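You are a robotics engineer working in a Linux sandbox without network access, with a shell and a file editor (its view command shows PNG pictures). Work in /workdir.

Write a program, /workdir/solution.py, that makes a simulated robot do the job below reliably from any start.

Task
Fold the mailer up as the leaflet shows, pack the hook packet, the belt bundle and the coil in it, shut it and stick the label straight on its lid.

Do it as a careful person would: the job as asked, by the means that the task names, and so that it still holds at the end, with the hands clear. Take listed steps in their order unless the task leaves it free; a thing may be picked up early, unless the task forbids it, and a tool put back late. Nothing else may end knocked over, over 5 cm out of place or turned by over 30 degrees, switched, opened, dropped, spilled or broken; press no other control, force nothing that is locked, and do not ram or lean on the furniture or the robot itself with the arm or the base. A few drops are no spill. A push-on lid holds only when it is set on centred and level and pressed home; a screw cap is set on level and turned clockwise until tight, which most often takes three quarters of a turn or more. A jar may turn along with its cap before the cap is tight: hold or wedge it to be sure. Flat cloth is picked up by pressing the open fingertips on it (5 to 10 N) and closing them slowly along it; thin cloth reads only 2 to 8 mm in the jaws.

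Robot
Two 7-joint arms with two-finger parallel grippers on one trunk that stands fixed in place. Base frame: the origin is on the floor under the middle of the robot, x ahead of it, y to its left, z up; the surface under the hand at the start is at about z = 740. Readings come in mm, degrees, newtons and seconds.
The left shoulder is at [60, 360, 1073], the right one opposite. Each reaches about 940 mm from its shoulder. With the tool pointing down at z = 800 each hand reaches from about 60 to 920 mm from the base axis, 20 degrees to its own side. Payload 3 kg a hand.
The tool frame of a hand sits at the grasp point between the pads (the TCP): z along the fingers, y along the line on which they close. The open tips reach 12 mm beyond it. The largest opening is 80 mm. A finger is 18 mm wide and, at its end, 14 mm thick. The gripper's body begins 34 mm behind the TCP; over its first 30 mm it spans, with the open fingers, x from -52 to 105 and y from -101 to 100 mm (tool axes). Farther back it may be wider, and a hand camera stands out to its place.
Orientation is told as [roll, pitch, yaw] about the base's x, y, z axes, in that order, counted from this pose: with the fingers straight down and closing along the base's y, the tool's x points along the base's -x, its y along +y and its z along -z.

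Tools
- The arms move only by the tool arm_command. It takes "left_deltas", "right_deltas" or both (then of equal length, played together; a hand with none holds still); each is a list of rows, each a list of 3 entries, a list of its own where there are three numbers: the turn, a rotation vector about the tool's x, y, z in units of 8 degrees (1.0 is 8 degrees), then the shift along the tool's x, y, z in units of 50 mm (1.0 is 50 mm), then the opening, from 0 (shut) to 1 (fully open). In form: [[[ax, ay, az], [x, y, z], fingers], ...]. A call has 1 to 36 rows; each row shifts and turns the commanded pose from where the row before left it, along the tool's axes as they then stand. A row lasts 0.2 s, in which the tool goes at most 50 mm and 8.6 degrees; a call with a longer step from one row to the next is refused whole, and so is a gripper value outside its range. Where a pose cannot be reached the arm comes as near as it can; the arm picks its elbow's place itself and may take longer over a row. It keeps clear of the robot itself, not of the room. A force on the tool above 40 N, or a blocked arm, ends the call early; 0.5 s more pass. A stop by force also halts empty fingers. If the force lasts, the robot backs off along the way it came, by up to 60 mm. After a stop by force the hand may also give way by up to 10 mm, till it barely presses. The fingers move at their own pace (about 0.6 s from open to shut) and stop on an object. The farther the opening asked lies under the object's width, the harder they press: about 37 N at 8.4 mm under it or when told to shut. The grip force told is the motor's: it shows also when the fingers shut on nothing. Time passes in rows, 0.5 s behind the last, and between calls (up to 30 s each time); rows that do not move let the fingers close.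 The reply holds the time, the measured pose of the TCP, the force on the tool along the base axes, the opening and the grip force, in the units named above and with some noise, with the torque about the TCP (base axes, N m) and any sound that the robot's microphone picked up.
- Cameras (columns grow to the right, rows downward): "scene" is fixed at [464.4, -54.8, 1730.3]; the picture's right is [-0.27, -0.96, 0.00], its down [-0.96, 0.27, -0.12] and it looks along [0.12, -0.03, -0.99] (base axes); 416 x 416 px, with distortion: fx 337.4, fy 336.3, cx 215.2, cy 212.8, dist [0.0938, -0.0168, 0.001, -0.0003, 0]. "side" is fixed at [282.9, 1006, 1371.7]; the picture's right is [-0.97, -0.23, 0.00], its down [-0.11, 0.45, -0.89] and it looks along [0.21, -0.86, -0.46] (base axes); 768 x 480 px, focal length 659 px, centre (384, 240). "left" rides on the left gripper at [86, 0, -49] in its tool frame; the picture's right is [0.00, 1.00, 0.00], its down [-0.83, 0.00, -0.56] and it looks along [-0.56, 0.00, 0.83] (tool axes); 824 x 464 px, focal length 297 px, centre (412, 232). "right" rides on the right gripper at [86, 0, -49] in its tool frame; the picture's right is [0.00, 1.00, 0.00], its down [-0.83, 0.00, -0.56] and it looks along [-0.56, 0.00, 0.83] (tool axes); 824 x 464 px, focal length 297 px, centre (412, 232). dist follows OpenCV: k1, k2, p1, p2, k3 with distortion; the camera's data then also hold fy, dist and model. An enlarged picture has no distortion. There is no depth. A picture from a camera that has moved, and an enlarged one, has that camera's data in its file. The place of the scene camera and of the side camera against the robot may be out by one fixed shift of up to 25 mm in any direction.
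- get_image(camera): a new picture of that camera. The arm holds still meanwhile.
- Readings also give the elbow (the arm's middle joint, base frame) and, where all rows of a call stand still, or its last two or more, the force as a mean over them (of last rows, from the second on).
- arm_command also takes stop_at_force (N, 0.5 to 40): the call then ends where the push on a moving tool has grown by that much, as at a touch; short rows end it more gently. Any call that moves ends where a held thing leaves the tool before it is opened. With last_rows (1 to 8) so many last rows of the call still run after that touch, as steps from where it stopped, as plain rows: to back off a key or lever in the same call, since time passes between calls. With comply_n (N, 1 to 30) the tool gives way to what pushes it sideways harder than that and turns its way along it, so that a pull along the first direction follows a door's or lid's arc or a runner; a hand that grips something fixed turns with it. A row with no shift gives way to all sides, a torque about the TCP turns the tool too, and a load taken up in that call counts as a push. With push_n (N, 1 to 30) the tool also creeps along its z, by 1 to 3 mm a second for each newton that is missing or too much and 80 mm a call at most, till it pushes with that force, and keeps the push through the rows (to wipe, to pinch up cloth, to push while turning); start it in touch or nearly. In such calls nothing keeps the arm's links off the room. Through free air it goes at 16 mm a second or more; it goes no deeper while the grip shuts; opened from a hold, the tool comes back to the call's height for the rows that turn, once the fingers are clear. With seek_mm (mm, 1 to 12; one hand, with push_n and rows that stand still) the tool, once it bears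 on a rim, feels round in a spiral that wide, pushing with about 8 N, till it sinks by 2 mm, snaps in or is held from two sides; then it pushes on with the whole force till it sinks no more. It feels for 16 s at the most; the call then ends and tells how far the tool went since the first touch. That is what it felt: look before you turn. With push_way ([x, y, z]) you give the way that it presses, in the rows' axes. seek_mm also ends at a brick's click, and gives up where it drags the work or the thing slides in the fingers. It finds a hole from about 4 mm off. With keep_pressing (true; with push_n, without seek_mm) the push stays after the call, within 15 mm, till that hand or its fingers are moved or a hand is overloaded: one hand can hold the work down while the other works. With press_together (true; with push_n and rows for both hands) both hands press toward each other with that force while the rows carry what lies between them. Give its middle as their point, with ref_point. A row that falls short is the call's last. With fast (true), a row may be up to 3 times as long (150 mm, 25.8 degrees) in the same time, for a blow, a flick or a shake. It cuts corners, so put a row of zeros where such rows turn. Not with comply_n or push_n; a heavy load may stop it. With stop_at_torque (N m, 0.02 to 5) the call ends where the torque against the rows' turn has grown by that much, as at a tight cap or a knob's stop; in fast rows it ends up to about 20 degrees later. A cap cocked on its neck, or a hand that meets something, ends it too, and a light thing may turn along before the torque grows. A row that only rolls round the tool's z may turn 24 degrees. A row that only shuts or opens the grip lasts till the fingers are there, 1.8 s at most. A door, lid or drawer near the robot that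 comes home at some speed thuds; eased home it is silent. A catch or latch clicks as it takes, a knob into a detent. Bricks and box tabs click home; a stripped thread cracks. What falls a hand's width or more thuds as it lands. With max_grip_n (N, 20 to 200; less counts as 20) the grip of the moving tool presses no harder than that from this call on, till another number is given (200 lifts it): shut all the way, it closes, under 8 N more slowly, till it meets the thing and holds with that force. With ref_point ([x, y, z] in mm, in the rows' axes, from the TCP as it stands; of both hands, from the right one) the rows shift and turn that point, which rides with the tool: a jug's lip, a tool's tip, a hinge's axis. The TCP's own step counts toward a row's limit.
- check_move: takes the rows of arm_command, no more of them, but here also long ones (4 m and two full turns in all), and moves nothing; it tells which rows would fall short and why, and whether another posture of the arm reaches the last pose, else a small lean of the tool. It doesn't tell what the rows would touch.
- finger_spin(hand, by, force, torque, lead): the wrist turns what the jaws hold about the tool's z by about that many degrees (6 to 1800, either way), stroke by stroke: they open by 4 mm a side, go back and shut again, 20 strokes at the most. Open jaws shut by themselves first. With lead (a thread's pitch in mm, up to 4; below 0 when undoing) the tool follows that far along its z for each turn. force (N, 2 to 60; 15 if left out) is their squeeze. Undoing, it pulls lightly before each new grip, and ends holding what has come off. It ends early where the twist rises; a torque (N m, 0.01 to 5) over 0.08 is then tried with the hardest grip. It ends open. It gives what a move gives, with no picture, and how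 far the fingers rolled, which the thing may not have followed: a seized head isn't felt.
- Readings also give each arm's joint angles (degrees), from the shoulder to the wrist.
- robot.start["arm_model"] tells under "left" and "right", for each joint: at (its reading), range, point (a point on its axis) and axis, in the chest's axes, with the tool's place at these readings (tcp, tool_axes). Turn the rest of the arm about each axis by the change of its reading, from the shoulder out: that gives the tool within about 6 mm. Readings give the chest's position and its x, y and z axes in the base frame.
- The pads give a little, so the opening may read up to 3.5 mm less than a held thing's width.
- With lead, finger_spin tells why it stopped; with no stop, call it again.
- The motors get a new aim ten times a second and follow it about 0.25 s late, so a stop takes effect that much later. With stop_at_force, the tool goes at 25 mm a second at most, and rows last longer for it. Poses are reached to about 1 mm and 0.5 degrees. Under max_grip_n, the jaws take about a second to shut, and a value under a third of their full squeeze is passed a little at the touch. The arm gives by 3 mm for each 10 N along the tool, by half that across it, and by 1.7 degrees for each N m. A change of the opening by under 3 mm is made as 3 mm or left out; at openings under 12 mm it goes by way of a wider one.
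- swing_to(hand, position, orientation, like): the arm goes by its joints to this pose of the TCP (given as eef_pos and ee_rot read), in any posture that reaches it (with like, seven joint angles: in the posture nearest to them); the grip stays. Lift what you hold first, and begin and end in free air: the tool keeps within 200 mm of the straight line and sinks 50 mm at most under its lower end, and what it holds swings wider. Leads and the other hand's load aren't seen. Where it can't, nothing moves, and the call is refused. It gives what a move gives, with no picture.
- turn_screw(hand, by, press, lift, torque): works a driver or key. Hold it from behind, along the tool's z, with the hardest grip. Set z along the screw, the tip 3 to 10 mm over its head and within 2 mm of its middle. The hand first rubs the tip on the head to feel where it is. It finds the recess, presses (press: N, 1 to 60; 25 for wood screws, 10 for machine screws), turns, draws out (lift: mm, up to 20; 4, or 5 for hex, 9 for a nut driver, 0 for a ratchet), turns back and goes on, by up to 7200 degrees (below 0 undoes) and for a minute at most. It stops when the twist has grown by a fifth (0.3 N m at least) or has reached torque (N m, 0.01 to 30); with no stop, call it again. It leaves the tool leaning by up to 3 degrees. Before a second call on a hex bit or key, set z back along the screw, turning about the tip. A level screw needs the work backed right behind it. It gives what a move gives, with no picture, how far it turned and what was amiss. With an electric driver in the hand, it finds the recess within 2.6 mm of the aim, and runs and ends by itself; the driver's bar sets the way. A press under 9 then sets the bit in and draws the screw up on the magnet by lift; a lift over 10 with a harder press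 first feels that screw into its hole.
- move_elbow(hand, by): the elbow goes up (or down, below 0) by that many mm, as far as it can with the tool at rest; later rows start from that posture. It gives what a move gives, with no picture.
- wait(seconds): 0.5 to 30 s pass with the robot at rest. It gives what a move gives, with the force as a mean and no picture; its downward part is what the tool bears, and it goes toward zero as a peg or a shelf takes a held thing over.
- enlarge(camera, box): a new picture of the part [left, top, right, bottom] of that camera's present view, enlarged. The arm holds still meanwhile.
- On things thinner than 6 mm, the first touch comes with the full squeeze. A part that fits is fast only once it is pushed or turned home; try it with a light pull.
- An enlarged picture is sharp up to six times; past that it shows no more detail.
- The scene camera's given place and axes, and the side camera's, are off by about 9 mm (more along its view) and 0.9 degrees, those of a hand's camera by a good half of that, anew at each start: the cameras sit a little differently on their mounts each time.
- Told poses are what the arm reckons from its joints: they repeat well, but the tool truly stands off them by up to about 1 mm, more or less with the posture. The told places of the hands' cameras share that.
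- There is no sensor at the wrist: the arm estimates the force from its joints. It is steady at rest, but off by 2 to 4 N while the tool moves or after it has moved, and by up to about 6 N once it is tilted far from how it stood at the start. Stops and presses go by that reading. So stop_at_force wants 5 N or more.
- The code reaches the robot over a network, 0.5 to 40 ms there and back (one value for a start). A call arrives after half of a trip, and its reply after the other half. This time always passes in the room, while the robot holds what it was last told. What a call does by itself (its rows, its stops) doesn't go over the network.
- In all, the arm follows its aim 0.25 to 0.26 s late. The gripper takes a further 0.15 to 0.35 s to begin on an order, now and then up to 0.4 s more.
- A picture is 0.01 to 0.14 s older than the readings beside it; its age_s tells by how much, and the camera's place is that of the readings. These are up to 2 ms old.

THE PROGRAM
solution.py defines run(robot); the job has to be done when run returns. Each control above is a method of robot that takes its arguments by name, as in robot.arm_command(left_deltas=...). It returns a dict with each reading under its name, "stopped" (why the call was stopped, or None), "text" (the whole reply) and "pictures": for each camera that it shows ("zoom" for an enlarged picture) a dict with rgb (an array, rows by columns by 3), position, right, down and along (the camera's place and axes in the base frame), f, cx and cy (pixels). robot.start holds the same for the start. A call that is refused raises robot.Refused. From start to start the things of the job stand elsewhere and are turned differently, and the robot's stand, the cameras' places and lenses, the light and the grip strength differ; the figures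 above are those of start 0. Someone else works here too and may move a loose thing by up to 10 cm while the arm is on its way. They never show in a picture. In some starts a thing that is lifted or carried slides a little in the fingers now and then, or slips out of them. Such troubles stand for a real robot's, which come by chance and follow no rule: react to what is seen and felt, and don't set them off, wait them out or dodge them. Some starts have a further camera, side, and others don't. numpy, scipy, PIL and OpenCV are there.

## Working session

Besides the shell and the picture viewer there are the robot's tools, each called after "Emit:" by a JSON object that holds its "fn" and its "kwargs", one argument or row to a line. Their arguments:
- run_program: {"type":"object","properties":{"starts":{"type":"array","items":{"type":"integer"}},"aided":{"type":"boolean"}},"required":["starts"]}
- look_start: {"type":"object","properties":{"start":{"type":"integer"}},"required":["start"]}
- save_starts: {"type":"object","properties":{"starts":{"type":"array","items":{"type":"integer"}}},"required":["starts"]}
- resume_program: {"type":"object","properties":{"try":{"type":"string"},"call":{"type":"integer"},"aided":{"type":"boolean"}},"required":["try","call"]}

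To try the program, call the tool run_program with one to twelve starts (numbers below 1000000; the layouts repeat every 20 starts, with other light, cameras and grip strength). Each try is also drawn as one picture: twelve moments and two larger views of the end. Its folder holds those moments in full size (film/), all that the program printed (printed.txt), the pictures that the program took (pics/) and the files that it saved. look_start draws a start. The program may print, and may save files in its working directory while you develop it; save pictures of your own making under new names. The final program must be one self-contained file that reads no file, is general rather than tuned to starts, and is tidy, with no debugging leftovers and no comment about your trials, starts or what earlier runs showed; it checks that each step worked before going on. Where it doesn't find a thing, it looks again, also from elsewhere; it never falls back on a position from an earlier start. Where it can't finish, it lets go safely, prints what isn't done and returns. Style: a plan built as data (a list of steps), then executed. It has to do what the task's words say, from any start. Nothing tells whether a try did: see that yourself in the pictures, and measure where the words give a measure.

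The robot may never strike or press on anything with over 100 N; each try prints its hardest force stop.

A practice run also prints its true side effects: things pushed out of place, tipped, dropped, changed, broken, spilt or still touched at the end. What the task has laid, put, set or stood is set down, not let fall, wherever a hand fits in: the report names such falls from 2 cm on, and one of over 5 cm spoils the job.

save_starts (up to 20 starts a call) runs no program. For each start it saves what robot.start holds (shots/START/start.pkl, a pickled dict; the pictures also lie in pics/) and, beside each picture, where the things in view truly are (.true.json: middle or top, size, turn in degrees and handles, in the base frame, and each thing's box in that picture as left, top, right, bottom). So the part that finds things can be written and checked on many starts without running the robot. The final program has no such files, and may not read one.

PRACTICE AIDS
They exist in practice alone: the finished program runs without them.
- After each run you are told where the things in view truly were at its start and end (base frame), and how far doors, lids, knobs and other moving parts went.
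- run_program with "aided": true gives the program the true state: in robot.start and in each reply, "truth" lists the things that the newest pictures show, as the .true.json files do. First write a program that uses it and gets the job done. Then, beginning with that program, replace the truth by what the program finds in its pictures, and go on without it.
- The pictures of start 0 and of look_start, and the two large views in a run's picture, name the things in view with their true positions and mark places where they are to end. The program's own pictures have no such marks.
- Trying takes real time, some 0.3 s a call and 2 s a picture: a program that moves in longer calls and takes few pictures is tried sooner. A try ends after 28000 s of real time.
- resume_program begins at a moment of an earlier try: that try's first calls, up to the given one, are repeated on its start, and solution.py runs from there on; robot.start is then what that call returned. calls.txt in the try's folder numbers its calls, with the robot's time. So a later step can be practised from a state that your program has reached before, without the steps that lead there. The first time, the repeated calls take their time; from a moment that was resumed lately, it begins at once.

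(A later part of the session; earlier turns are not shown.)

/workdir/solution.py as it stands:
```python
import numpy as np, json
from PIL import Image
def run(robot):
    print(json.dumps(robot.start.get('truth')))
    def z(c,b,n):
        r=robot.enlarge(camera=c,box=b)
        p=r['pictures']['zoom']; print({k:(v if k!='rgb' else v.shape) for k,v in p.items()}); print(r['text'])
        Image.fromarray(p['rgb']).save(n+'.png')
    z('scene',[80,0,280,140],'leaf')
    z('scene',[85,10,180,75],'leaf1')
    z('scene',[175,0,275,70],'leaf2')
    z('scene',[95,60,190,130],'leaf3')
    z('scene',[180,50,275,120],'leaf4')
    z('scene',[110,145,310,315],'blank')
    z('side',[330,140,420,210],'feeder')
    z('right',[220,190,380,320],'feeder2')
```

Emit:
{"fn": "run_program", "kwargs": {
  "starts": [0],
  "aided": true
}}

```text
start 0: the program ran to its end; ended at 1 s after 8 calls; force stops 0; side effects: none; picture: runs/002_start0/film.png
truly, at the start (base frame, mm): mailer middle [458.0, -29.0, 741.0], turned -102.0 degrees; hook packet middle [670.0, 162.0, 748.0], turned -180.0 degrees; mailer inside top [462.0, -30.0, 743.0], turned -102.0 degrees; belt bundle middle [433.0, 276.0, 748.0], turned 98.0 degrees; coil middle [629.0, 254.0, 748.0], turned -105.0 degrees; label middle [618.0, -351.0, 815.0], turned -90.0 degrees; mailer left inner wall middle [501.0, 179.0, 741.0], turned to 0.0 degrees (shut 90.0, open 0.0); mailer right back ear middle [518.0, -168.0, 741.0], turned to 0.0 degrees (shut 90.0, open 0.0); mailer right wall top middle [422.0, -202.0, 741.0], turned to 0.0 degrees (shut 90.0, open 0.0); mailer right outer wall middle [430.0, -164.0, 741.0], turned to -0.0 degrees (shut 90.0, open 0.0); mailer left wall top middle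 [494.0, 143.0, 741.0], turned to 0.0 degrees (shut 90.0, open 0.0); mailer right inner wall middle [414.0, -238.0, 741.0], turned to 0.0 degrees (shut 90.0, open 0.0); mailer right lid wing middle [605.0, -180.0, 741.0], turned to 0.0 degrees (shut 90.0, open 0.0); mailer left outer wall middle [486.0, 106.0, 741.0], turned to -0.0 degrees (shut 90.0, open 0.0); mailer right front ear middle [347.0, -133.0, 741.0], turned to -0.0 degrees (shut 90.0, open 0.0); mailer left front ear middle [398.0, 110.0, 741.0], turned to -0.0 degrees (shut 90.0, open 0.0)
truly, at the end (base frame, mm): mailer middle [458.0, -29.0, 741.0], turned -102.0 degrees; hook packet middle [670.0, 162.0, 748.0], turned -180.0 degrees; mailer inside top [462.0, -30.0, 743.0], turned -102.0 degrees; belt bundle middle [433.0, 276.0, 748.0], turned 98.0 degrees; coil middle [629.0, 254.0, 748.0], turned -105.0 degrees; label middle [618.0, -351.0, 815.0], turned -90.0 degrees; mailer left inner wall middle [501.0, 179.0, 741.0], turned to 0.0 degrees (shut 90.0, open 0.0); mailer right back ear middle [518.0, -168.0, 741.0], turned to 0.0 degrees (shut 90.0, open 0.0); mailer right wall top middle [422.0, -202.0, 741.0], turned to 0.0 degrees (shut 90.0, open 0.0); mailer right outer wall middle [430.0, -164.0, 741.0], turned to -0.0 degrees (shut 90.0, open 0.0); mailer left wall top middle [494.0, 143.0, 741.0], turned to 0.0 degrees (shut 90.0, open 0.0); mailer right inner wall middle [414.0, -238.0, 741.0], turned to 0.0 degrees (shut 90.0, open 0.0); mailer right lid wing middle [605.0, -180.0, 741.0], turned to 0.0 degrees (shut 90.0, open 0.0); mailer left outer wall middle [486.0, 106.0, 741.0], turned to -0.0 degrees (shut 90.0, open 0.0); mailer right front ear middle [347.0, -133.0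, 741.0], turned to -0.0 degrees (shut 90.0, open 0.0); mailer left front ear middle [398.0, 110.0, 741.0], turned to -0.0 degrees (shut 90.0, open 0.0)
truly, parts that move: mailer left inner wall turns from 90 (shut) to 0 (open) degrees: 0 at the start, 0 to 0 on the way, 0 at the end; mailer right back ear turns from 90 (shut) to 0 (open) degrees: 0 at the start, 0 to 0 on the way, 0 at the end; mailer right wall top turns from 90 (shut) to 0 (open) degrees: 0 at the start, 0 to 0 on the way, 0 at the end; mailer right outer wall turns from 90 (shut) to 0 (open) degrees: -0 at the start, -0 to -0 on the way, -0 at the end; mailer left wall top turns from 90 (shut) to 0 (open) degrees: 0 at the start, 0 to 0 on the way, 0 at the end; mailer right inner wall turns from 90 (shut) to 0 (open) degrees: 0 at the start, 0 to 0 on the way, 0 at the end; mailer right lid wing turns from 90 (shut) to 0 (open) degrees: 0 at the start, 0 to 0 on the way, 0 at the end; mailer left outer wall turns from 90 (shut) to 0 (open) degrees: -0 at the start, -0 to -0 on the way, -0 at the end
0], "pivot": [391.0, 87.0, 741.0], "now": -0.0, "shut_open": [90.0, 0.0]}]
{'position': array([ 464.4,  -54.8, 1730.3]), 'right': array([-0.2681, -0.9634,  0.    ]), 'down': array([-0.9563,  0.2661, -0.1211]), 'along': array([ 0.1167, -0.0325, -0.9926]), 'f': 712.2, 'cx': 280.1, 'cy': 439.6, 'age_s': 0.105, 'rgb': (416, 416, 3)}
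2.11 times; it has an f, cx and cy of its own
{'position': array([ 464.4,  -54.8, 1730.3]), 'right': array([-0.2681, -0.9634,  0.    ]), 'down': array([-0.9563,  0.2661, -0.1211]), 'along': array([ 0.1167, -0.0325, -0.9926]), 'f': 1514.2, 'cx': 569.1, 'cy': 934.7, 'age_s': 0.112, 'rgb': (416, 416, 3)}
4.49 times; it has an f, cx and cy of its own
{'position': array([ 464.4,  -54.8, 1730.3]), 'right': array([-0.2681, -0.9634,  0.    ]), 'down': array([-0.9563,  0.2661, -0.1211]), 'along': array([ 0.1167, -0.0325, -0.9926]), 'f': 1427.8, 'cx': 167.0, 'cy': 881.4, 'age_s': 0.109, 'rgb': (416, 416, 3)}
4.23 times; it has an f, cx and cy of its own
{'position': array([ 464.4,  -54.8, 1730.3]), 'right': array([-0.2681, -0.9634,  0.    ]), 'down': array([-0.9563,  0.2661, -0.1211]), 'along': array([ 0.1167, -0.0325, -0.9926]), 'f': 1501.2, 'cx': 526.1, 'cy': 725.1, 'age_s': 0.093, 'rgb': (416, 416, 3)}
4.45 times; it has an f, cx and cy of its own
{'position': array([ 464.4,  -54.8, 1730.3]), 'right': array([-0.2681, -0.9634,  0.    ]), 'down': array([-0.9563,  0.2661, -0.1211]), 'along': array([ 0.1167, -0.0325, -0.9926]), 'f': 1489.7, 'cx': 154.1, 'cy': 765.6, 'age_s': 0.123, 'rgb': (416, 416, 3)}
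4.42 times; it has an f, cx and cy of its own
{'position': array([ 464.4,  -54.8, 1730.3]), 'right': array([-0.2681, -0.9634,  0.    ]), 'down': array([-0.9563,  0.2661, -0.1211]), 'along': array([ 0.1167, -0.0325, -0.9926]), 'f': 707.5, 'cx': 218.5, 'cy': 172.5, 'age_s': 0.107, 'rgb': (416, 416, 3)}
2.10 times; it has an f, cx and cy of its own
{'position': array([ 282.9, 1006. , 1371.7]), 'right': array([-0.9721, -0.2346,  0.    ]), 'down': array([-0.1077,  0.4462, -0.8884]), 'along': array([ 0.2084, -0.8636, -0.459 ]), 'f': 4521.6, 'cx': 445.7, 'cy': 685.7, 'age_s': 0.108, 'rgb': (480, 768, 3)}
6.86 times; it has an f, cx and cy of its own
{'position': array([ 396.2, -206.5, 1088.7]), 'right': array([ 4.7e-03,  1.0e+00, -6.0e-04]), 'down': array([ 0.8266, -0.0036,  0.5627]), 'along': array([ 0.5627, -0.0032, -0.8267]), 'f': 1059.0, 'cx': 811.8, 'cy': 149.9, 'age_s': 0.119, 'rgb': (464, 824, 3)}
3.57 times; it has an f, cx and cy of its own
```

```bash
cd /workdir; ls -R runs | head -50; cd runs/002_start0; cat calls.txt; python3 -c "
from PIL import Image
import numpy as np,glob
f=lambda n:np.array(Image.open(glob.glob('**/'+n+'.png',recursive=True)[0]).resize((832,832),Image.LANCZOS))
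Image.fromarray(np.vstack([np.hstack([f('leaf1'),f('leaf2')]),np.hstack([f('leaf3'),f('leaf4')])])).save('/workdir/dev/leaf.png')
"
```

```text
runs:
002_start0

runs/002_start0:
blank.png
calls.txt
feeder.png
feeder2.png
film
film.png
leaf.png
leaf1.png
leaf2.png
leaf3.png
leaf4.png
pics
printed.txt
solution.py

runs/002_start0/film:
00_0s.png
01_0s.png
02_0s.png
03_0s.png
04_0s.png
05_0s.png
06_1s.png
07_1s.png
08_1s.png
09_1s.png
10_1s.png
11_1s.png

runs/002_start0/pics:
000_left.json
000_left.png
000_right.json
000_right.png
000_scene.json
000_scene.png
000_side.json
000_side.png
001_zoom.json
001_zoom.png
002_zoom.json
002_zoom.png
003_zoom.json
003_zoom.png
004_zoom.json
004_zoom.png
1 0.1 s enlarge
2 0.2 s enlarge
3 0.3 s enlarge
4 0.5 s enlarge
5 0.6 s enlarge
6 0.8 s enlarge
7 0.9 s enlarge
8 1.2 s enlarge
```

View /workdir/dev/leaf.png

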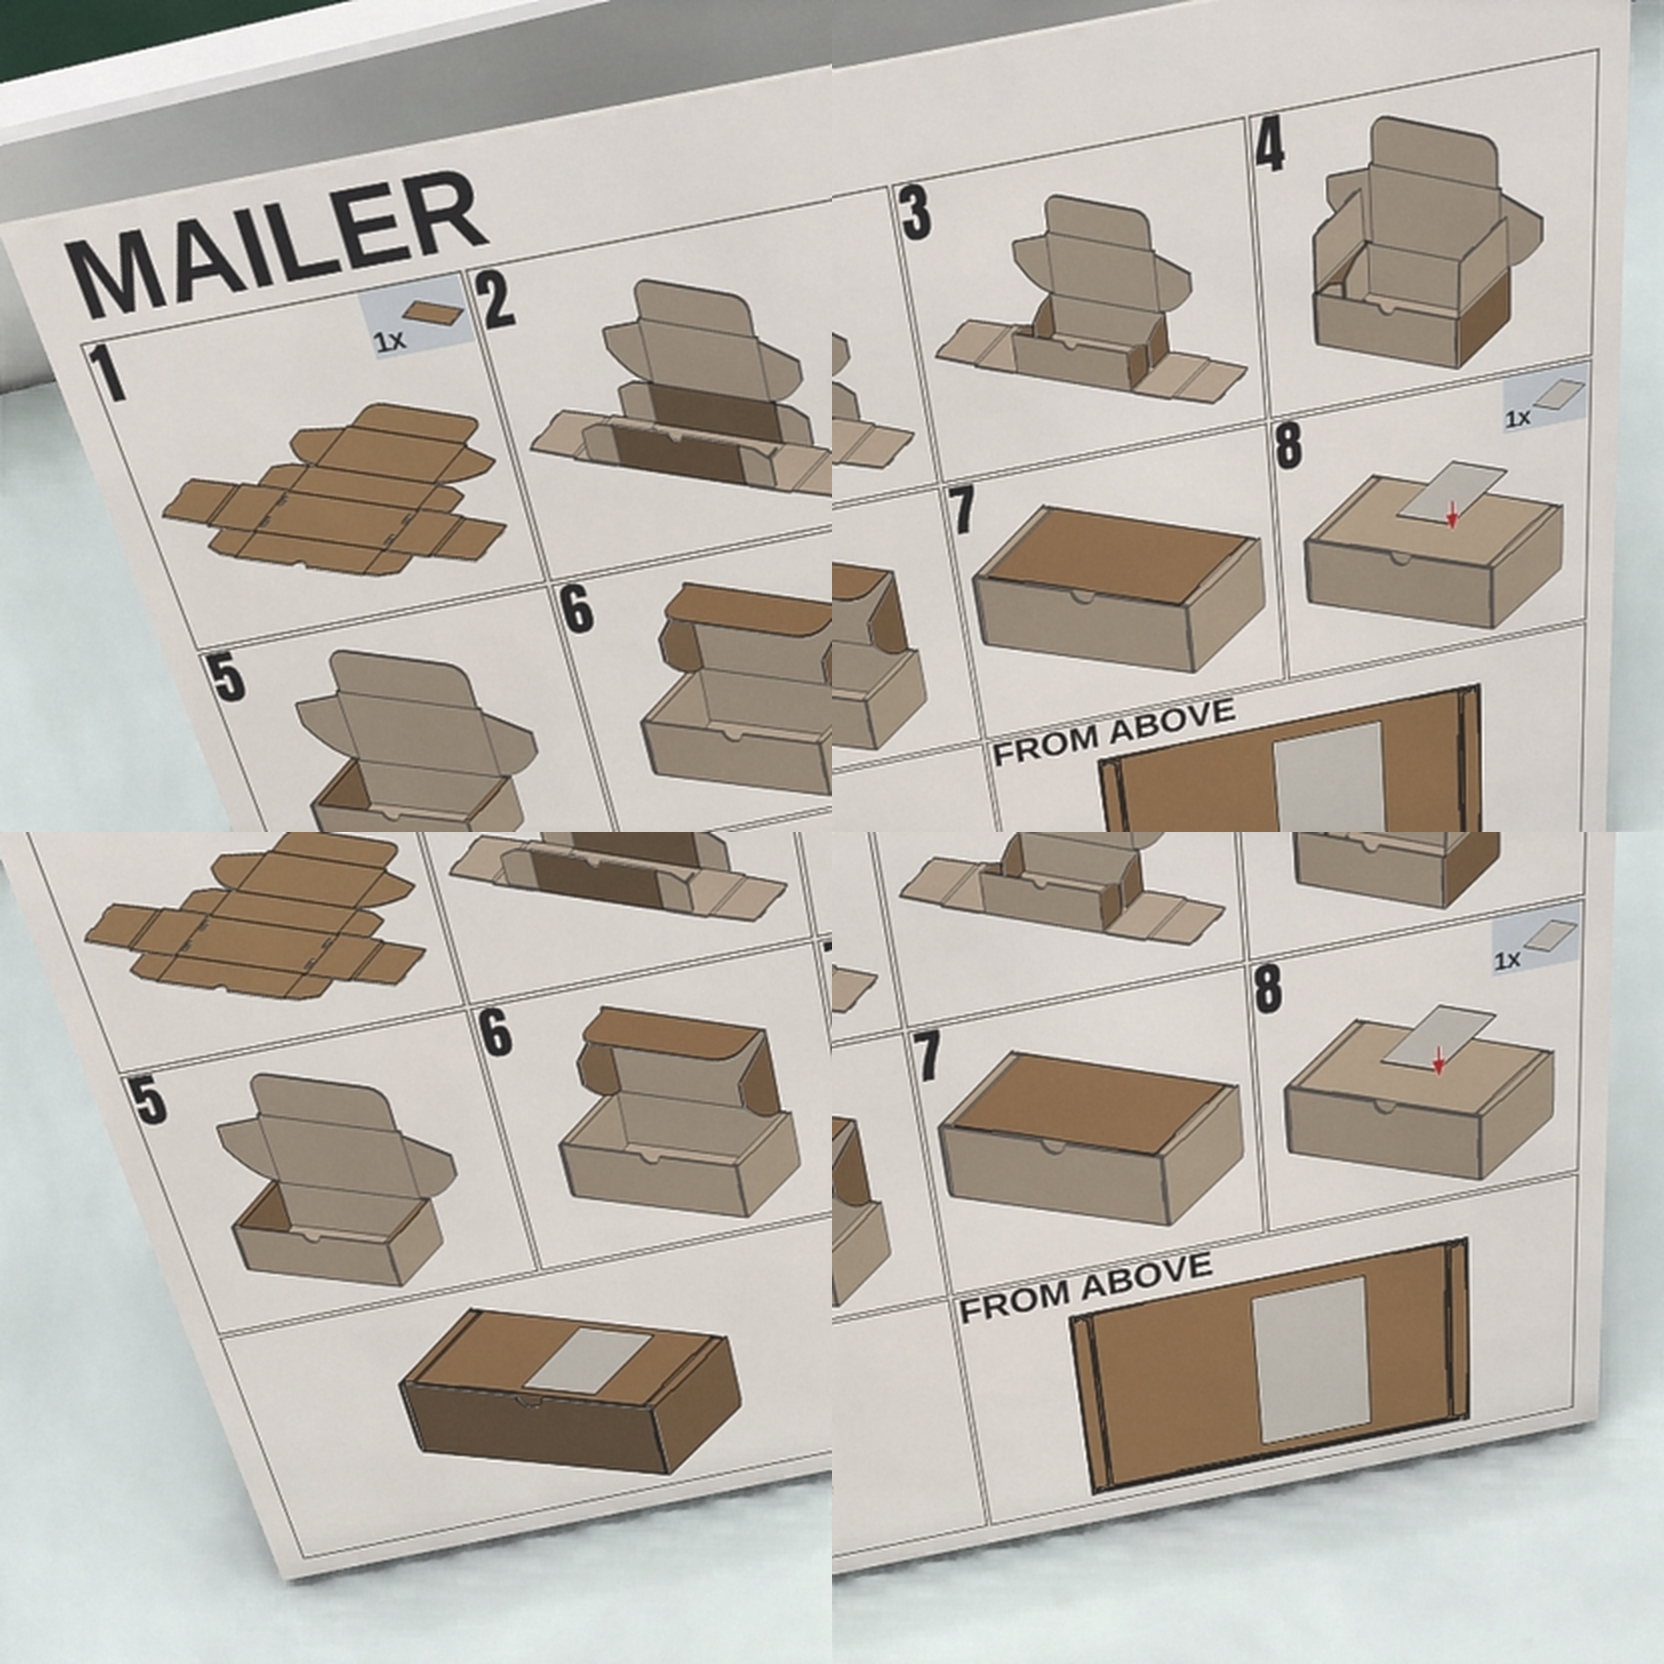

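```bash
cd /workdir/runs/002_start0; python3 -c "
from PIL import Image
import numpy as np,glob
a=np.array(Image.open('feeder.png').resize((824,515)));b=np.array(Image.open('feeder2.png'))
c=np.array(Image.open('blank.png').resize((979,979),Image.LANCZOS))
Image.fromarray(np.hstack([np.vstack([a,b]),c])).save('/workdir/dev/t.png')
"; ls pics; python3 - <<'E'
import json,glob
for s in (3,5,9):
  for c in ('scene','right','side'):
    for t in json.load(open(f'/workdir/shots/{s}/pics/000_{c}.true.json'))['things']:
        if 'label' in t['name']: print(s,c,t)
names={}
for f in glob.glob('/workdir/shots/*/pics/*.true.json'):
    for t in json.load(open(f))['things']: names[t['name']]=names.get(t['name'],0)+1
print(names)
E
```

```text
000_left.json
000_left.png
000_right.json
000_right.png
000_scene.json
000_scene.png
000_side.json
000_side.png
001_zoom.json
001_zoom.png
002_zoom.json
002_zoom.png
003_zoom.json
003_zoom.png
004_zoom.json
004_zoom.png
005_zoom.json
005_zoom.png
006_zoom.json
006_zoom.png
007_zoom.json
007_zoom.png
008_zoom.json
008_zoom.png
3 scene {'name': 'label', 'centre': [572.0, -390.0, 815.0], 'size': [60.0, 90.0, 0.0], 'yaw': -60.0, 'tilt': 0, 'foot_top_z': [814.0, 816.0]}
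3 scene {'name': 'label feeder', 'centre': [605.0, -371.0, 777.0], 'size': [120.0, 118.0, 75.0], 'yaw': -60.0, 'tilt': 0, 'foot_top_z': [740.0, 815.0], 'box': [254, 118, 280, 165]}
3 right {'name': 'label', 'centre': [572.0, -390.0, 815.0], 'size': [60.0, 90.0, 0.0], 'yaw': -60.0, 'tilt': 0, 'foot_top_z': [814.0, 816.0], 'box': [187, 150, 285, 237]}
3 right {'name': 'label feeder', 'centre': [605.0, -371.0, 777.0], 'size': [120.0, 118.0, 75.0], 'yaw': -60.0, 'tilt': 0, 'foot_top_z': [740.0, 815.0], 'box': [194, 143, 344, 271]}
3 side {'name': 'label', 'centre': [572.0, -390.0, 815.0], 'size': [60.0, 90.0, 0.0], 'yaw': -60.0, 'tilt': 0, 'foot_top_z': [814.0, 816.0], 'box': [440, 184, 486, 191]}
3 side {'name': 'label feeder', 'centre': [605.0, -371.0, 777.0], 'size': [120.0, 118.0, 75.0], 'yaw': -60.0, 'tilt': 0, 'foot_top_z': [740.0, 815.0], 'box': [414, 182, 477, 229]}
5 scene {'name': 'label', 'centre': [549.0, -457.0, 815.0], 'size': [60.0, 90.0, 0.0], 'yaw': -66.0, 'tilt': 0, 'foot_top_z': [814.0, 816.0], 'box': [333, 195, 352, 202]}
5 scene {'name': 'label feeder', 'centre': [584.0, -442.0, 777.0], 'size': [120.0, 118.0, 75.0], 'yaw': -66.0, 'tilt': 0, 'foot_top_z': [740.0, 815.0], 'box': [337, 178, 362, 202]}
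5 right {'name': 'label', 'centre': [549.0, -457.0, 815.0], 'size': [60.0, 90.0, 0.0], 'yaw': -66.0, 'tilt': 0, 'foot_top_z': [814.0, 816.0], 'box': [115, 156, 242, 260]}
5 right {'name': 'label feeder', 'centre': [584.0, -442.0, 777.0], 'size': [120.0, 118.0, 75.0], 'yaw': -66.0, 'tilt': 0, 'foot_top_z': [740.0, 815.0], 'box': [124, 149, 318, 298]}
5 side {'name': 'label', 'centre': [549.0, -457.0, 815.0], 'size': [60.0, 90.0, 0.0], 'yaw': -66.0, 'tilt': 0, 'foot_top_z': [814.0, 816.0], 'box': [516, 354, 612, 398]}
5 side {'name': 'label feeder', 'centre': [584.0, -442.0, 777.0], 'size': [120.0, 118.0, 75.0], 'yaw': -66.0, 'tilt': 0, 'foot_top_z': [740.0, 815.0], 'box': [502, 338, 657, 468]}
9 scene {'name': 'label', 'centre': [460.0, -316.0, 815.0], 'size': [60.0, 90.0, 0.0], 'yaw': -93.0, 'tilt': 0, 'foot_top_z': [814.0, 816.0], 'box': [265, 315, 304, 352]}
9 scene {'name': 'label feeder', 'centre': [498.0, -318.0, 777.0], 'size': [120.0, 118.0, 75.0], 'yaw': -93.0, 'tilt': 0, 'foot_top_z': [740.0, 815.0], 'box': [266, 297, 324, 356]}
9 right {'name': 'label', 'centre': [460.0, -316.0, 815.0], 'size': [60.0, 90.0, 0.0], 'yaw': -93.0, 'tilt': 0, 'foot_top_z': [814.0, 816.0], 'box': [53, 59, 182, 177]}
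9 right {'name': 'label feeder', 'centre': [498.0, -318.0, 777.0], 'size': [120.0, 118.0, 75.0], 'yaw': -93.0, 'tilt': 0, 'foot_top_z': [740.0, 815.0], 'box': [44, 90, 260, 223]}
9 side {'name': 'label', 'centre': [460.0, -316.0, 815.0], 'size': [60.0, 90.0, 0.0], 'yaw': -93.0, 'tilt': 0, 'foot_top_z': [814.0, 816.0], 'box': [295, 348, 395, 383]}
9 side {'name': 'label feeder', 'centre': [498.0, -318.0, 777.0], 'size': [120.0, 118.0, 75.0], 'yaw': -93.0, 'tilt': 0, 'foot_top_z': [740.0, 815.0], 'box': [312, 339, 446, 473]}
{'mailer': 80, 'hook packet': 80, 'mailer inside': 80, 'belt bundle': 80, 'coil': 80, 'label': 80, 'mailer left wall top': 44, 'mailer left inner wall': 44, 'mailer left outer wall': 28, 'mailer right lid wing': 68, 'mailer left back ear': 24, 'mailer right back ear': 68, 'mailer right inner wall': 52, 'mailer left front ear': 36, 'mailer right wall top': 64, 'label feeder': 52, 'mailer front wall': 32, 'mailer back wall': 68, 'mailer right outer wall': 64, 'mailer right front ear': 40, 'mailer lid': 48, 'mailer tuck flap': 36, 'mailer left lid wing': 32}
```

View /workdir/dev/t.png

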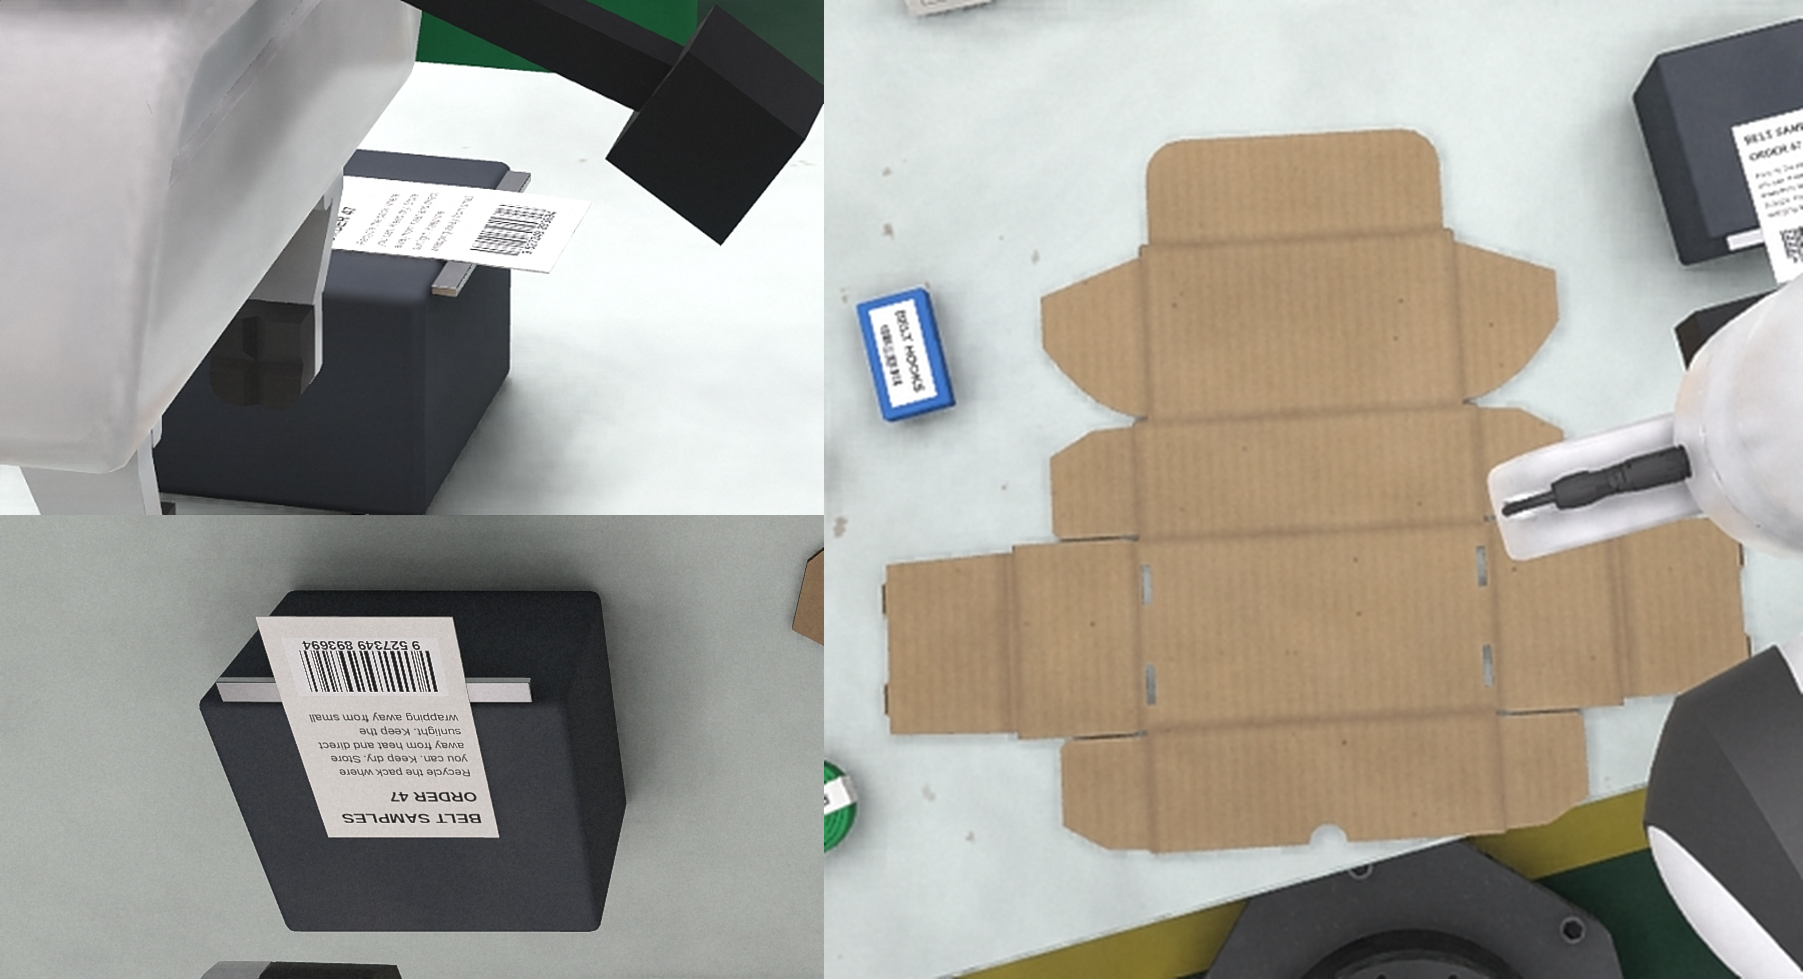

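View /workdir/runs/002_start0/film.png

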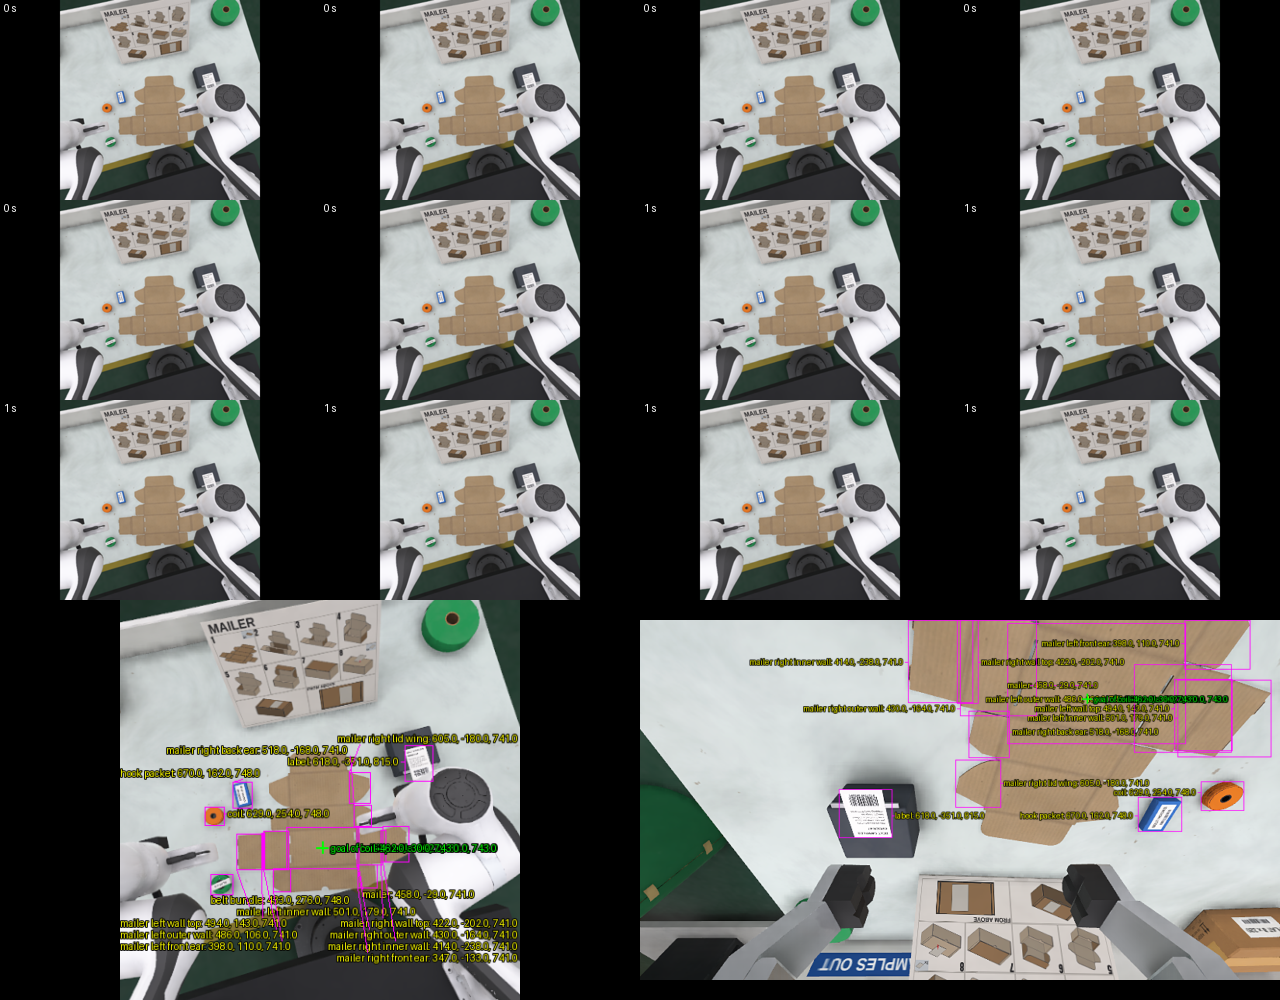

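```bash
cd /workdir; cat > dev/geo.py <<'E'
import json,glob,numpy as np
from collections import defaultdict
D=defaultdict(lambda:defaultdict(list))
for s in range(20):
    T={}
    for f in glob.glob(f'shots/{s}/pics/*.true.json'):
        for t in json.load(open(f))['things']: T[t['name']]=t
    m=T['mailer']; c=np.array(m['centre']); a=np.radians(m['yaw'])
    # refine yaw from the parts
    R=np.array([[np.cos(a),-np.sin(a),0],[np.sin(a),np.cos(a),0],[0,0,1]])
    for n,t in T.items():
        if n.startswith('mailer '):
            for k in ('centre','pivot','top'):
                if k in t: D[n][k].append(R.T@(np.array(t[k])-c))
            if 'handles' in t: D[n]['h'].append(R.T@(np.array(t['handles'][0])-c))
            if 'axis' in t: D[n]['axis'].append(R.T@np.array(t['axis']))
            if 'shut_open' in t: D[n]['so'].append(t['shut_open']+[t['now']])
for n in sorted(D):
    print(n, len(list(D[n].values())[0]), {k:np.mean(v,0).round(1).tolist() for k,v in D[n].items()})
E
python3 dev/geo.py
```

```text
mailer back wall 17 {'centre': [0.2, 88.7, 0.0], 'pivot': [-0.0, 54.0, 0.0], 'axis': [1.0, -0.0, 0.0], 'so': [90.0, 0.0, 0.0]}
mailer front wall 8 {'centre': [-0.1, -88.3, 0.0], 'pivot': [-0.4, -54.0, 0.0], 'axis': [-1.0, 0.0, 0.0], 'so': [90.0, 0.0, 0.0]}
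mailer inside 20 {'top': [0.1, 4.0, 2.0]}
mailer left back ear 6 {'centre': [-123.4, 87.6, 0.0], 'pivot': [-99.7, 89.5, 0.0], 'h': [-141.4, 83.8, 0.0], 'axis': [0.0, 1.0, 0.0], 'so': [90.0, 0.0, 0.0]}
mailer left front ear 9 {'centre': [-124.1, -86.7, 0.0], 'pivot': [-100.2, -89.0, 0.0], 'h': [-141.9, -83.1, 0.0], 'axis': [0.0, 1.0, 0.0], 'so': [90.0, 0.0, 0.0]}
mailer left inner wall 11 {'centre': [-213.1, 0.3, 0.0], 'pivot': [-179.2, 0.4, 0.0], 'h': [-239.5, 0.4, 0.0], 'axis': [0.0, 1.0, 0.0], 'so': [90.0, 0.0, 0.0]}
mailer left lid wing 8 {'centre': [-117.1, 175.4, 0.0], 'pivot': [-91.6, 173.9, 0.0], 'h': [-143.4, 185.3, 0.0], 'axis': [0.0, 1.0, 0.0], 'so': [90.0, 0.0, 0.0]}
mailer left outer wall 7 {'centre': [-137.9, -0.1, 0.0], 'pivot': [-103.3, 0.1, 0.0], 'axis': [-0.0, 1.0, 0.0], 'so': [90.0, 0.0, 0.0]}
mailer left wall top 11 {'centre': [-175.9, 0.2, 0.0], 'pivot': [-172.2, 0.1, 0.0], 'axis': [0.0, 1.0, 0.0], 'so': [90.0, 0.0, 0.0]}
mailer lid 12 {'centre': [0.2, 175.5, 0.0], 'pivot': [0.1, 123.0, 0.0], 'axis': [1.0, -0.0, 0.0], 'so': [90.0, 0.0, 0.0]}
mailer right back ear 17 {'centre': [123.8, 87.0, 0.0], 'pivot': [100.0, 89.2, 0.0], 'h': [141.9, 83.2, 0.0], 'axis': [-0.0, -1.0, 0.0], 'so': [90.0, 0.0, 0.0]}
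mailer right front ear 10 {'centre': [124.2, -87.1, 0.0], 'pivot': [100.1, -89.1, 0.0], 'h': [141.9, -83.1, 0.0], 'axis': [0.0, -1.0, 0.0], 'so': [90.0, 0.0, 0.0]}
mailer right inner wall 13 {'centre': [213.0, -0.1, 0.0], 'pivot': [179.2, -0.0, 0.0], 'h': [239.4, -0.1, 0.0], 'axis': [-0.0, -1.0, 0.0], 'so': [90.0, 0.0, 0.0]}
mailer right lid wing 17 {'centre': [117.7, 175.0, 0.0], 'pivot': [92.2, 173.6, 0.0], 'h': [144.3, 185.0, 0.0], 'axis': [-0.0, -1.0, 0.0], 'so': [90.0, 0.0, 0.0]}
mailer right outer wall 16 {'centre': [138.1, 0.1, 0.0], 'pivot': [103.2, -0.1, 0.0], 'axis': [-0.0, -1.0, 0.0], 'so': [90.0, 0.0, 0.0]}
mailer right wall top 16 {'centre': [175.8, -0.3, 0.0], 'pivot': [172.3, -0.2, 0.0], 'axis': [-0.0, -1.0, 0.0], 'so': [90.0, 0.0, 0.0]}
mailer tuck flap 9 {'centre': [0.4, 258.7, 0.0], 'pivot': [0.4, 227.8, 0.0], 'h': [0.8, 281.7, 0.0], 'axis': [1.0, -0.0, 0.0], 'so': [90.0, 0.0, 0.0]}
```

```bash
cd /workdir
cat > dev/lib0.py <<'E'
import json
import numpy as np
import cv2
from PIL import Image
from scipy.spatial.transform import Rotation as Rot

R0 = np.diag([-1.0, 1.0, -1.0])
Z = np.array([0.0, 0.0, 1.0])
def rz(a): return Rot.from_euler('z', a, degrees=True).as_matrix()
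def rx(a): return Rot.from_euler('x', a, degrees=True).as_matrix()
def ry(a): return Rot.from_euler('y', a, degrees=True).as_matrix()
def rpy(r): return Rot.from_euler('xyz', r, degrees=True).as_matrix() @ R0
def unit(v): v=np.asarray(v,float); return v/np.linalg.norm(v)
def axes(z, x):
    z=unit(z); x=unit(np.asarray(x,float)-z*np.dot(x,z)); return np.column_stack([x,np.cross(z,x),z])

class Bot:
    def __init__(s, robot):
        s.r=robot; s.last=robot.start; s.cmd={}; s.grip={}; s.T={}
        s.take(robot.start)
        for h in ('left','right'):
            s.sync(h); s.grip[h]=min(1,s.last[h+'_width']/80)
    def take(s,r):
        if 'left_eef_pos' in r or 'right_eef_pos' in r: s.last={**s.last,**r}
        for t in r.get('truth',[]) or []: s.T[t['name']]=t
        return r
    def pose(s,h): return np.array(s.last[h+'_eef_pos'],float), rpy(s.last[h+'_ee_rot'])
    def sync(s,h): s.cmd[h]=s.pose(h)
    def rows(s,h,wps,mm=45,deg=8):
        p,R=s.cmd[h]; g=s.grip[h]; out=[]
        for w in wps:
            q=p if w[0] is None else np.array(w[0],float); Q=R if w[1] is None else w[1]
            if len(w)>2 and w[2] is not None: g=w[2]
            rv=Rot.from_matrix(R.T@Q).as_rotvec(degrees=True)
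            n=max(1,int(np.ceil(np.linalg.norm(q-p)/mm)),int(np.ceil(np.linalg.norm(rv)/deg)))
            if len(w)>3: n=max(n,w[3])
            d=(q-p)/n
            for i in range(n):
                R2=R@Rot.from_rotvec(rv/n,degrees=True).as_matrix()
                out.append(([(rv/n/8).tolist(),(R.T@d/50).tolist(),float(g)],p+d,R2))
                p=p+d; R=R2
        return out
    def go(s,left=None,right=None,mm=45,deg=8,v=True,**kw):
        P={h:s.rows(h,w,mm,deg) for h,w in (('left',left),('right',right)) if w}
        n=max(len(x) for x in P.values())
        for h in P:
            while len(P[h])<n: P[h].append(([[0,0,0],[0,0,0],P[h][-1][0][2]],)+P[h][-1][1:])
        for i in range(0,n,36):
            r=s.take(s.r.arm_command(**{h+'_deltas':[x[0] for x in P[h][i:i+36]] for h in P},**kw))
            for h in P:
                e=P[h][i:i+36][-1]; s.cmd[h]=(e[1],e[2]); s.grip[h]=e[0][2]
            if v: s.show(list(P),r)
            if r['stopped'] or 'push_n' in kw or 'comply_n' in kw:
                for h in P: s.sync(h)
                if r['stopped']: break
        return r
    def show(s,hs,r):
        o='t%.1f'%r['time']
        for h in hs:
            p,R=s.pose(h)
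            o+=' %s p%s err%s rerr%.1f F%s w%.1f'%(h[0],p.round(1).tolist(),(p-s.cmd[h][0]).round(1).tolist(),np.linalg.norm(Rot.from_matrix(R.T@s.cmd[h][1]).as_rotvec(degrees=True)),r[h+'_contact_force'],r[h+'_width'])
        ex=[l for l in r['text'].split('\n') if not l.startswith(('left_','right_','time','chest'))]
        print(o,r['stopped'] or '',ex or '')
    def pic(s,cam,name=None,box=None):
        r=s.take(s.r.enlarge(camera=cam,box=[int(x) for x in box]) if box is not None else s.r.get_image(camera=cam))
        p=r['pictures']['zoom' if box is not None else cam]
        if name: Image.fromarray(p['rgb']).save(name+'.png')
        return p
def project(c,P):
    P=np.asarray(P,float)-c['position']; z=P@c['along']; x=P@c['right']/z; y=P@c['down']/z
    if 'dist' in c:
        k1,k2,p1,p2,k3=c['dist']; r=x*x+y*y; k=1+k1*r+k2*r*r+k3*r**3
        x,y=x*k+2*p1*x*y+p2*(r+2*x*x), y*k+p1*(r+2*y*y)+2*p2*x*y
    return np.stack([c['cx']+c['f']*x,c['cy']+c.get('fy',c['f'])*y],-1)
E
cat > dev/mk.sh <<'E'
#!/bin/bash
# usage: mk.sh lib...  (experiment on stdin)
cd /workdir; cat "$@" - > solution.py; python3 -c "import ast;ast.parse(open('solution.py').read())"
E
chmod +x dev/mk.sh
dev/mk.sh dev/lib0.py <<'E'
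def run(robot):
    import os,time
    print(os.getcwd(), os.path.exists('/workdir/dev/lib0.py'))
    b=Bot(robot)
    t=time.time()
    r=b.go(left=[([450,450,1050],R0)],right=[([400,-450,1050],R0)])
    print(time.time()-t, list(r), list(r['pictures']), len(r.get('truth',[])))
    t=time.time()
    b.pic('scene','a',[110,145,310,315])
    print(time.time()-t)
    b.pic('scene','q1',[115,150,215,240]);b.pic('scene','q2',[205,150,305,240]);b.pic('scene','q3',[115,220,215,310]);b.pic('scene','q4',[205,220,305,310])
    # look at the left fingers with the right camera
    t=time.time()
    r=b.go(left=[([500,60,950],R0,0.25)],right=[([500,-120,950],axes([0,1,-0.6],[0,0,1]),1)])
    print(time.time()-t)
    p=b.pic('right','f1')
    c=project(p,[500,60,960]); print(c)
    b.pic('right','f2',[c[0]-70,c[1]-40,c[0]+70,c[1]+40])
    r=b.go(left=[([500,60,950],rz(-90)@R0,0.25)])
    b.pic('right','f3',[c[0]-70,c[1]-40,c[0]+70,c[1]+40])
    b.pic('right','f4')
    b.pic('side','f5')
E
```

```text
(no output)
```

Emit:
{"fn": "run_program", "kwargs": {
  "starts": [0],
  "aided": true
}}

```text
start 0: the program crashed; ended at 6 s after 9 calls; force stops 0; side effects: none; picture: runs/003_start0/film.png
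truly, at the start (base frame, mm): mailer middle [458.0, -29.0, 741.0], turned -102.0 degrees; hook packet middle [670.0, 162.0, 748.0], turned -180.0 degrees; mailer inside top [462.0, -30.0, 743.0], turned -102.0 degrees; belt bundle middle [433.0, 276.0, 748.0], turned 98.0 degrees; coil middle [629.0, 254.0, 748.0], turned -105.0 degrees; label middle [618.0, -351.0, 815.0], turned -90.0 degrees; mailer left inner wall middle [501.0, 179.0, 741.0], turned to 0.0 degrees (shut 90.0, open 0.0); mailer right back ear middle [518.0, -168.0, 741.0], turned to 0.0 degrees (shut 90.0, open 0.0); mailer right wall top middle [422.0, -202.0, 741.0], turned to 0.0 degrees (shut 90.0, open 0.0); mailer right outer wall middle [430.0, -164.0, 741.0], turned to -0.0 degrees (shut 90.0, open 0.0); mailer left wall top middle [494.0, 143.0, 741.0], turned to 0.0 degrees (shut 90.0, open 0.0); mailer right inner wall middle [414.0, -238.0, 741.0], turned to 0.0 degrees (shut 90.0, open 0.0); mailer right lid wing middle [605.0, -180.0, 741.0], turned to 0.0 degrees (shut 90.0, open 0.0); mailer left outer wall middle [486.0, 106.0, 741.0], turned to -0.0 degrees (shut 90.0, open 0.0); mailer right front ear middle [347.0, -133.0, 741.0], turned to -0.0 degrees (shut 90.0, open 0.0); mailer left front ear middle [398.0, 110.0, 741.0], turned to -0.0 degrees (shut 90.0, open 0.0)
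truly, at the end (base frame, mm): mailer middle [458.0, -29.0, 741.0], turned -102.0 degrees; hook packet middle [670.0, 162.0, 748.0], turned -180.0 degrees; mailer inside top [462.0, -30.0, 743.0], turned -102.0 degrees; belt bundle middle [433.0, 276.0, 748.0], turned 98.0 degrees; coil middle [629.0, 254.0, 748.0], turned -105.0 degrees; label middle [618.0, -351.0, 815.0], turned -90.0 degrees; mailer left outer wall middle [486.0, 106.0, 741.0], turned to -0.0 degrees (shut 90.0, open 0.0); mailer right back ear middle [518.0, -168.0, 741.0], turned to 0.0 degrees (shut 90.0, open 0.0); mailer left back ear middle [568.0, 74.0, 741.0], turned to 0.0 degrees (shut 90.0, open 0.0); mailer left wall top middle [494.0, 143.0, 741.0], turned to 0.0 degrees (shut 90.0, open 0.0); mailer right outer wall middle [430.0, -164.0, 741.0], turned to -0.0 degrees (shut 90.0, open 0.0); mailer back wall middle [545.0, -47.0, 741.0], turned to -0.0 degrees (shut 90.0, open 0.0); mailer left front ear middle [398.0, 110.0, 741.0], turned to -0.0 degrees (shut 90.0, open 0.0); mailer right wall top middle [422.0, -202.0, 741.0], turned to 0.0 degrees (shut 90.0, open 0.0); mailer left inner wall middle [501.0, 179.0, 741.0], turned to 0.0 degrees (shut 90.0, open 0.0); mailer right lid wing middle [605.0, -180.0, 741.0], turned to 0.0 degrees (shut 90.0, open 0.0)
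truly, parts that move: mailer left inner wall turns from 90 (shut) to 0 (open) degrees: 0 at the start, 0 to 0 on the way, 0 at the end; mailer right back ear turns from 90 (shut) to 0 (open) degrees: 0 at the start, 0 to 0 on the way, 0 at the end; mailer right wall top turns from 90 (shut) to 0 (open) degrees: 0 at the start, 0 to 0 on the way, 0 at the end; mailer right outer wall turns from 90 (shut) to 0 (open) degrees: -0 at the start, -0 to -0 on the way, -0 at the end; mailer left wall top turns from 90 (shut) to 0 (open) degrees: 0 at the start, 0 to 0 on the way, 0 at the end; mailer right inner wall turns from 90 (shut) to 0 (open) degrees: 0 at the start, 0 to 0 on the way, 0 at the end; mailer right lid wing turns from 90 (shut) to 0 (open) degrees: 0 at the start, 0 to 0 on the way, 0 at the end; mailer left outer wall turns from 90 (shut) to 0 (open) degrees: -0 at the start, -0 to -0 on the way, -0 at the end
/workdir/runs/003_start0 True
t1.8 l p[450.1, 450.6, 1050.3] err[0.1, 0.6, 0.3] rerr0.1 F[-1.0, -0.9, -0.9] w80.0 r p[399.1, -450.0, 1050.2] err[-0.9, -0.0, 0.2] rerr0.2 F[0.6, 2.6, -0.6] w80.0  ["left joints allow a turn about the tool's z of: [240.0, -180.0]", "right joints allow a turn about the tool's z of: [190.0, -250.0]"]
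1.4464776515960693 ['stopped', 'text', 'time', 'left_eef_pos', 'left_ee_rot', 'left_contact_force', 'left_wrist_torque', 'left_width', 'left_gripper_force', 'left_joint angles', 'left_elbow', 'right_eef_pos', 'right_ee_rot', 'right_contact_force', 'right_wrist_torque', 'right_width', 'right_gripper_force', 'right_joint angles', 'right_elbow', "left joints allow a turn about the tool's z of", "right joints allow a turn about the tool's z of", 'chest position', 'chest axes', 'truth', 'pictures'] [] 14
1.4594435691833496
t6.0 l p[500.1, 59.7, 950.3] err[0.1, -0.3, 0.3] rerr0.0 F[0.6, -0.4, -0.6] w19.8 r p[500.2, -119.2, 950.6] err[0.2, 0.8, 0.6] rerr0.2 F[-2.1, 2.6, -0.3] w80.0  ["left joints allow a turn about the tool's z of: [250.0, -80.0]", "right joints allow a turn about the tool's z of: [70.0, -250.0]"]
2.3222298622131348
[413.56121823  -2.98257088]
Traceback (most recent call last):
  File "solution.py", line 92, in run
    b.pic('right','f2',[c[0]-70,c[1]-40,c[0]+70,c[1]+40])
    ~~~~~^^^^^^^^^^^^^^^^^^^^^^^^^^^^^^^^^^^^^^^^^^^^^^^^
  File "solution.py", line 65, in pic
    r=s.take(s.r.enlarge(camera=cam,box=[int(x) for x in box]) if box is not None else s.r.get_image(camera=cam))
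             ~~~~~~~~~~~^^^^^^^^^^^^^^^^^^^^^^^^^^^^^^^^^^^^^^
Refused: -42 is not a number from 0 to 464
```

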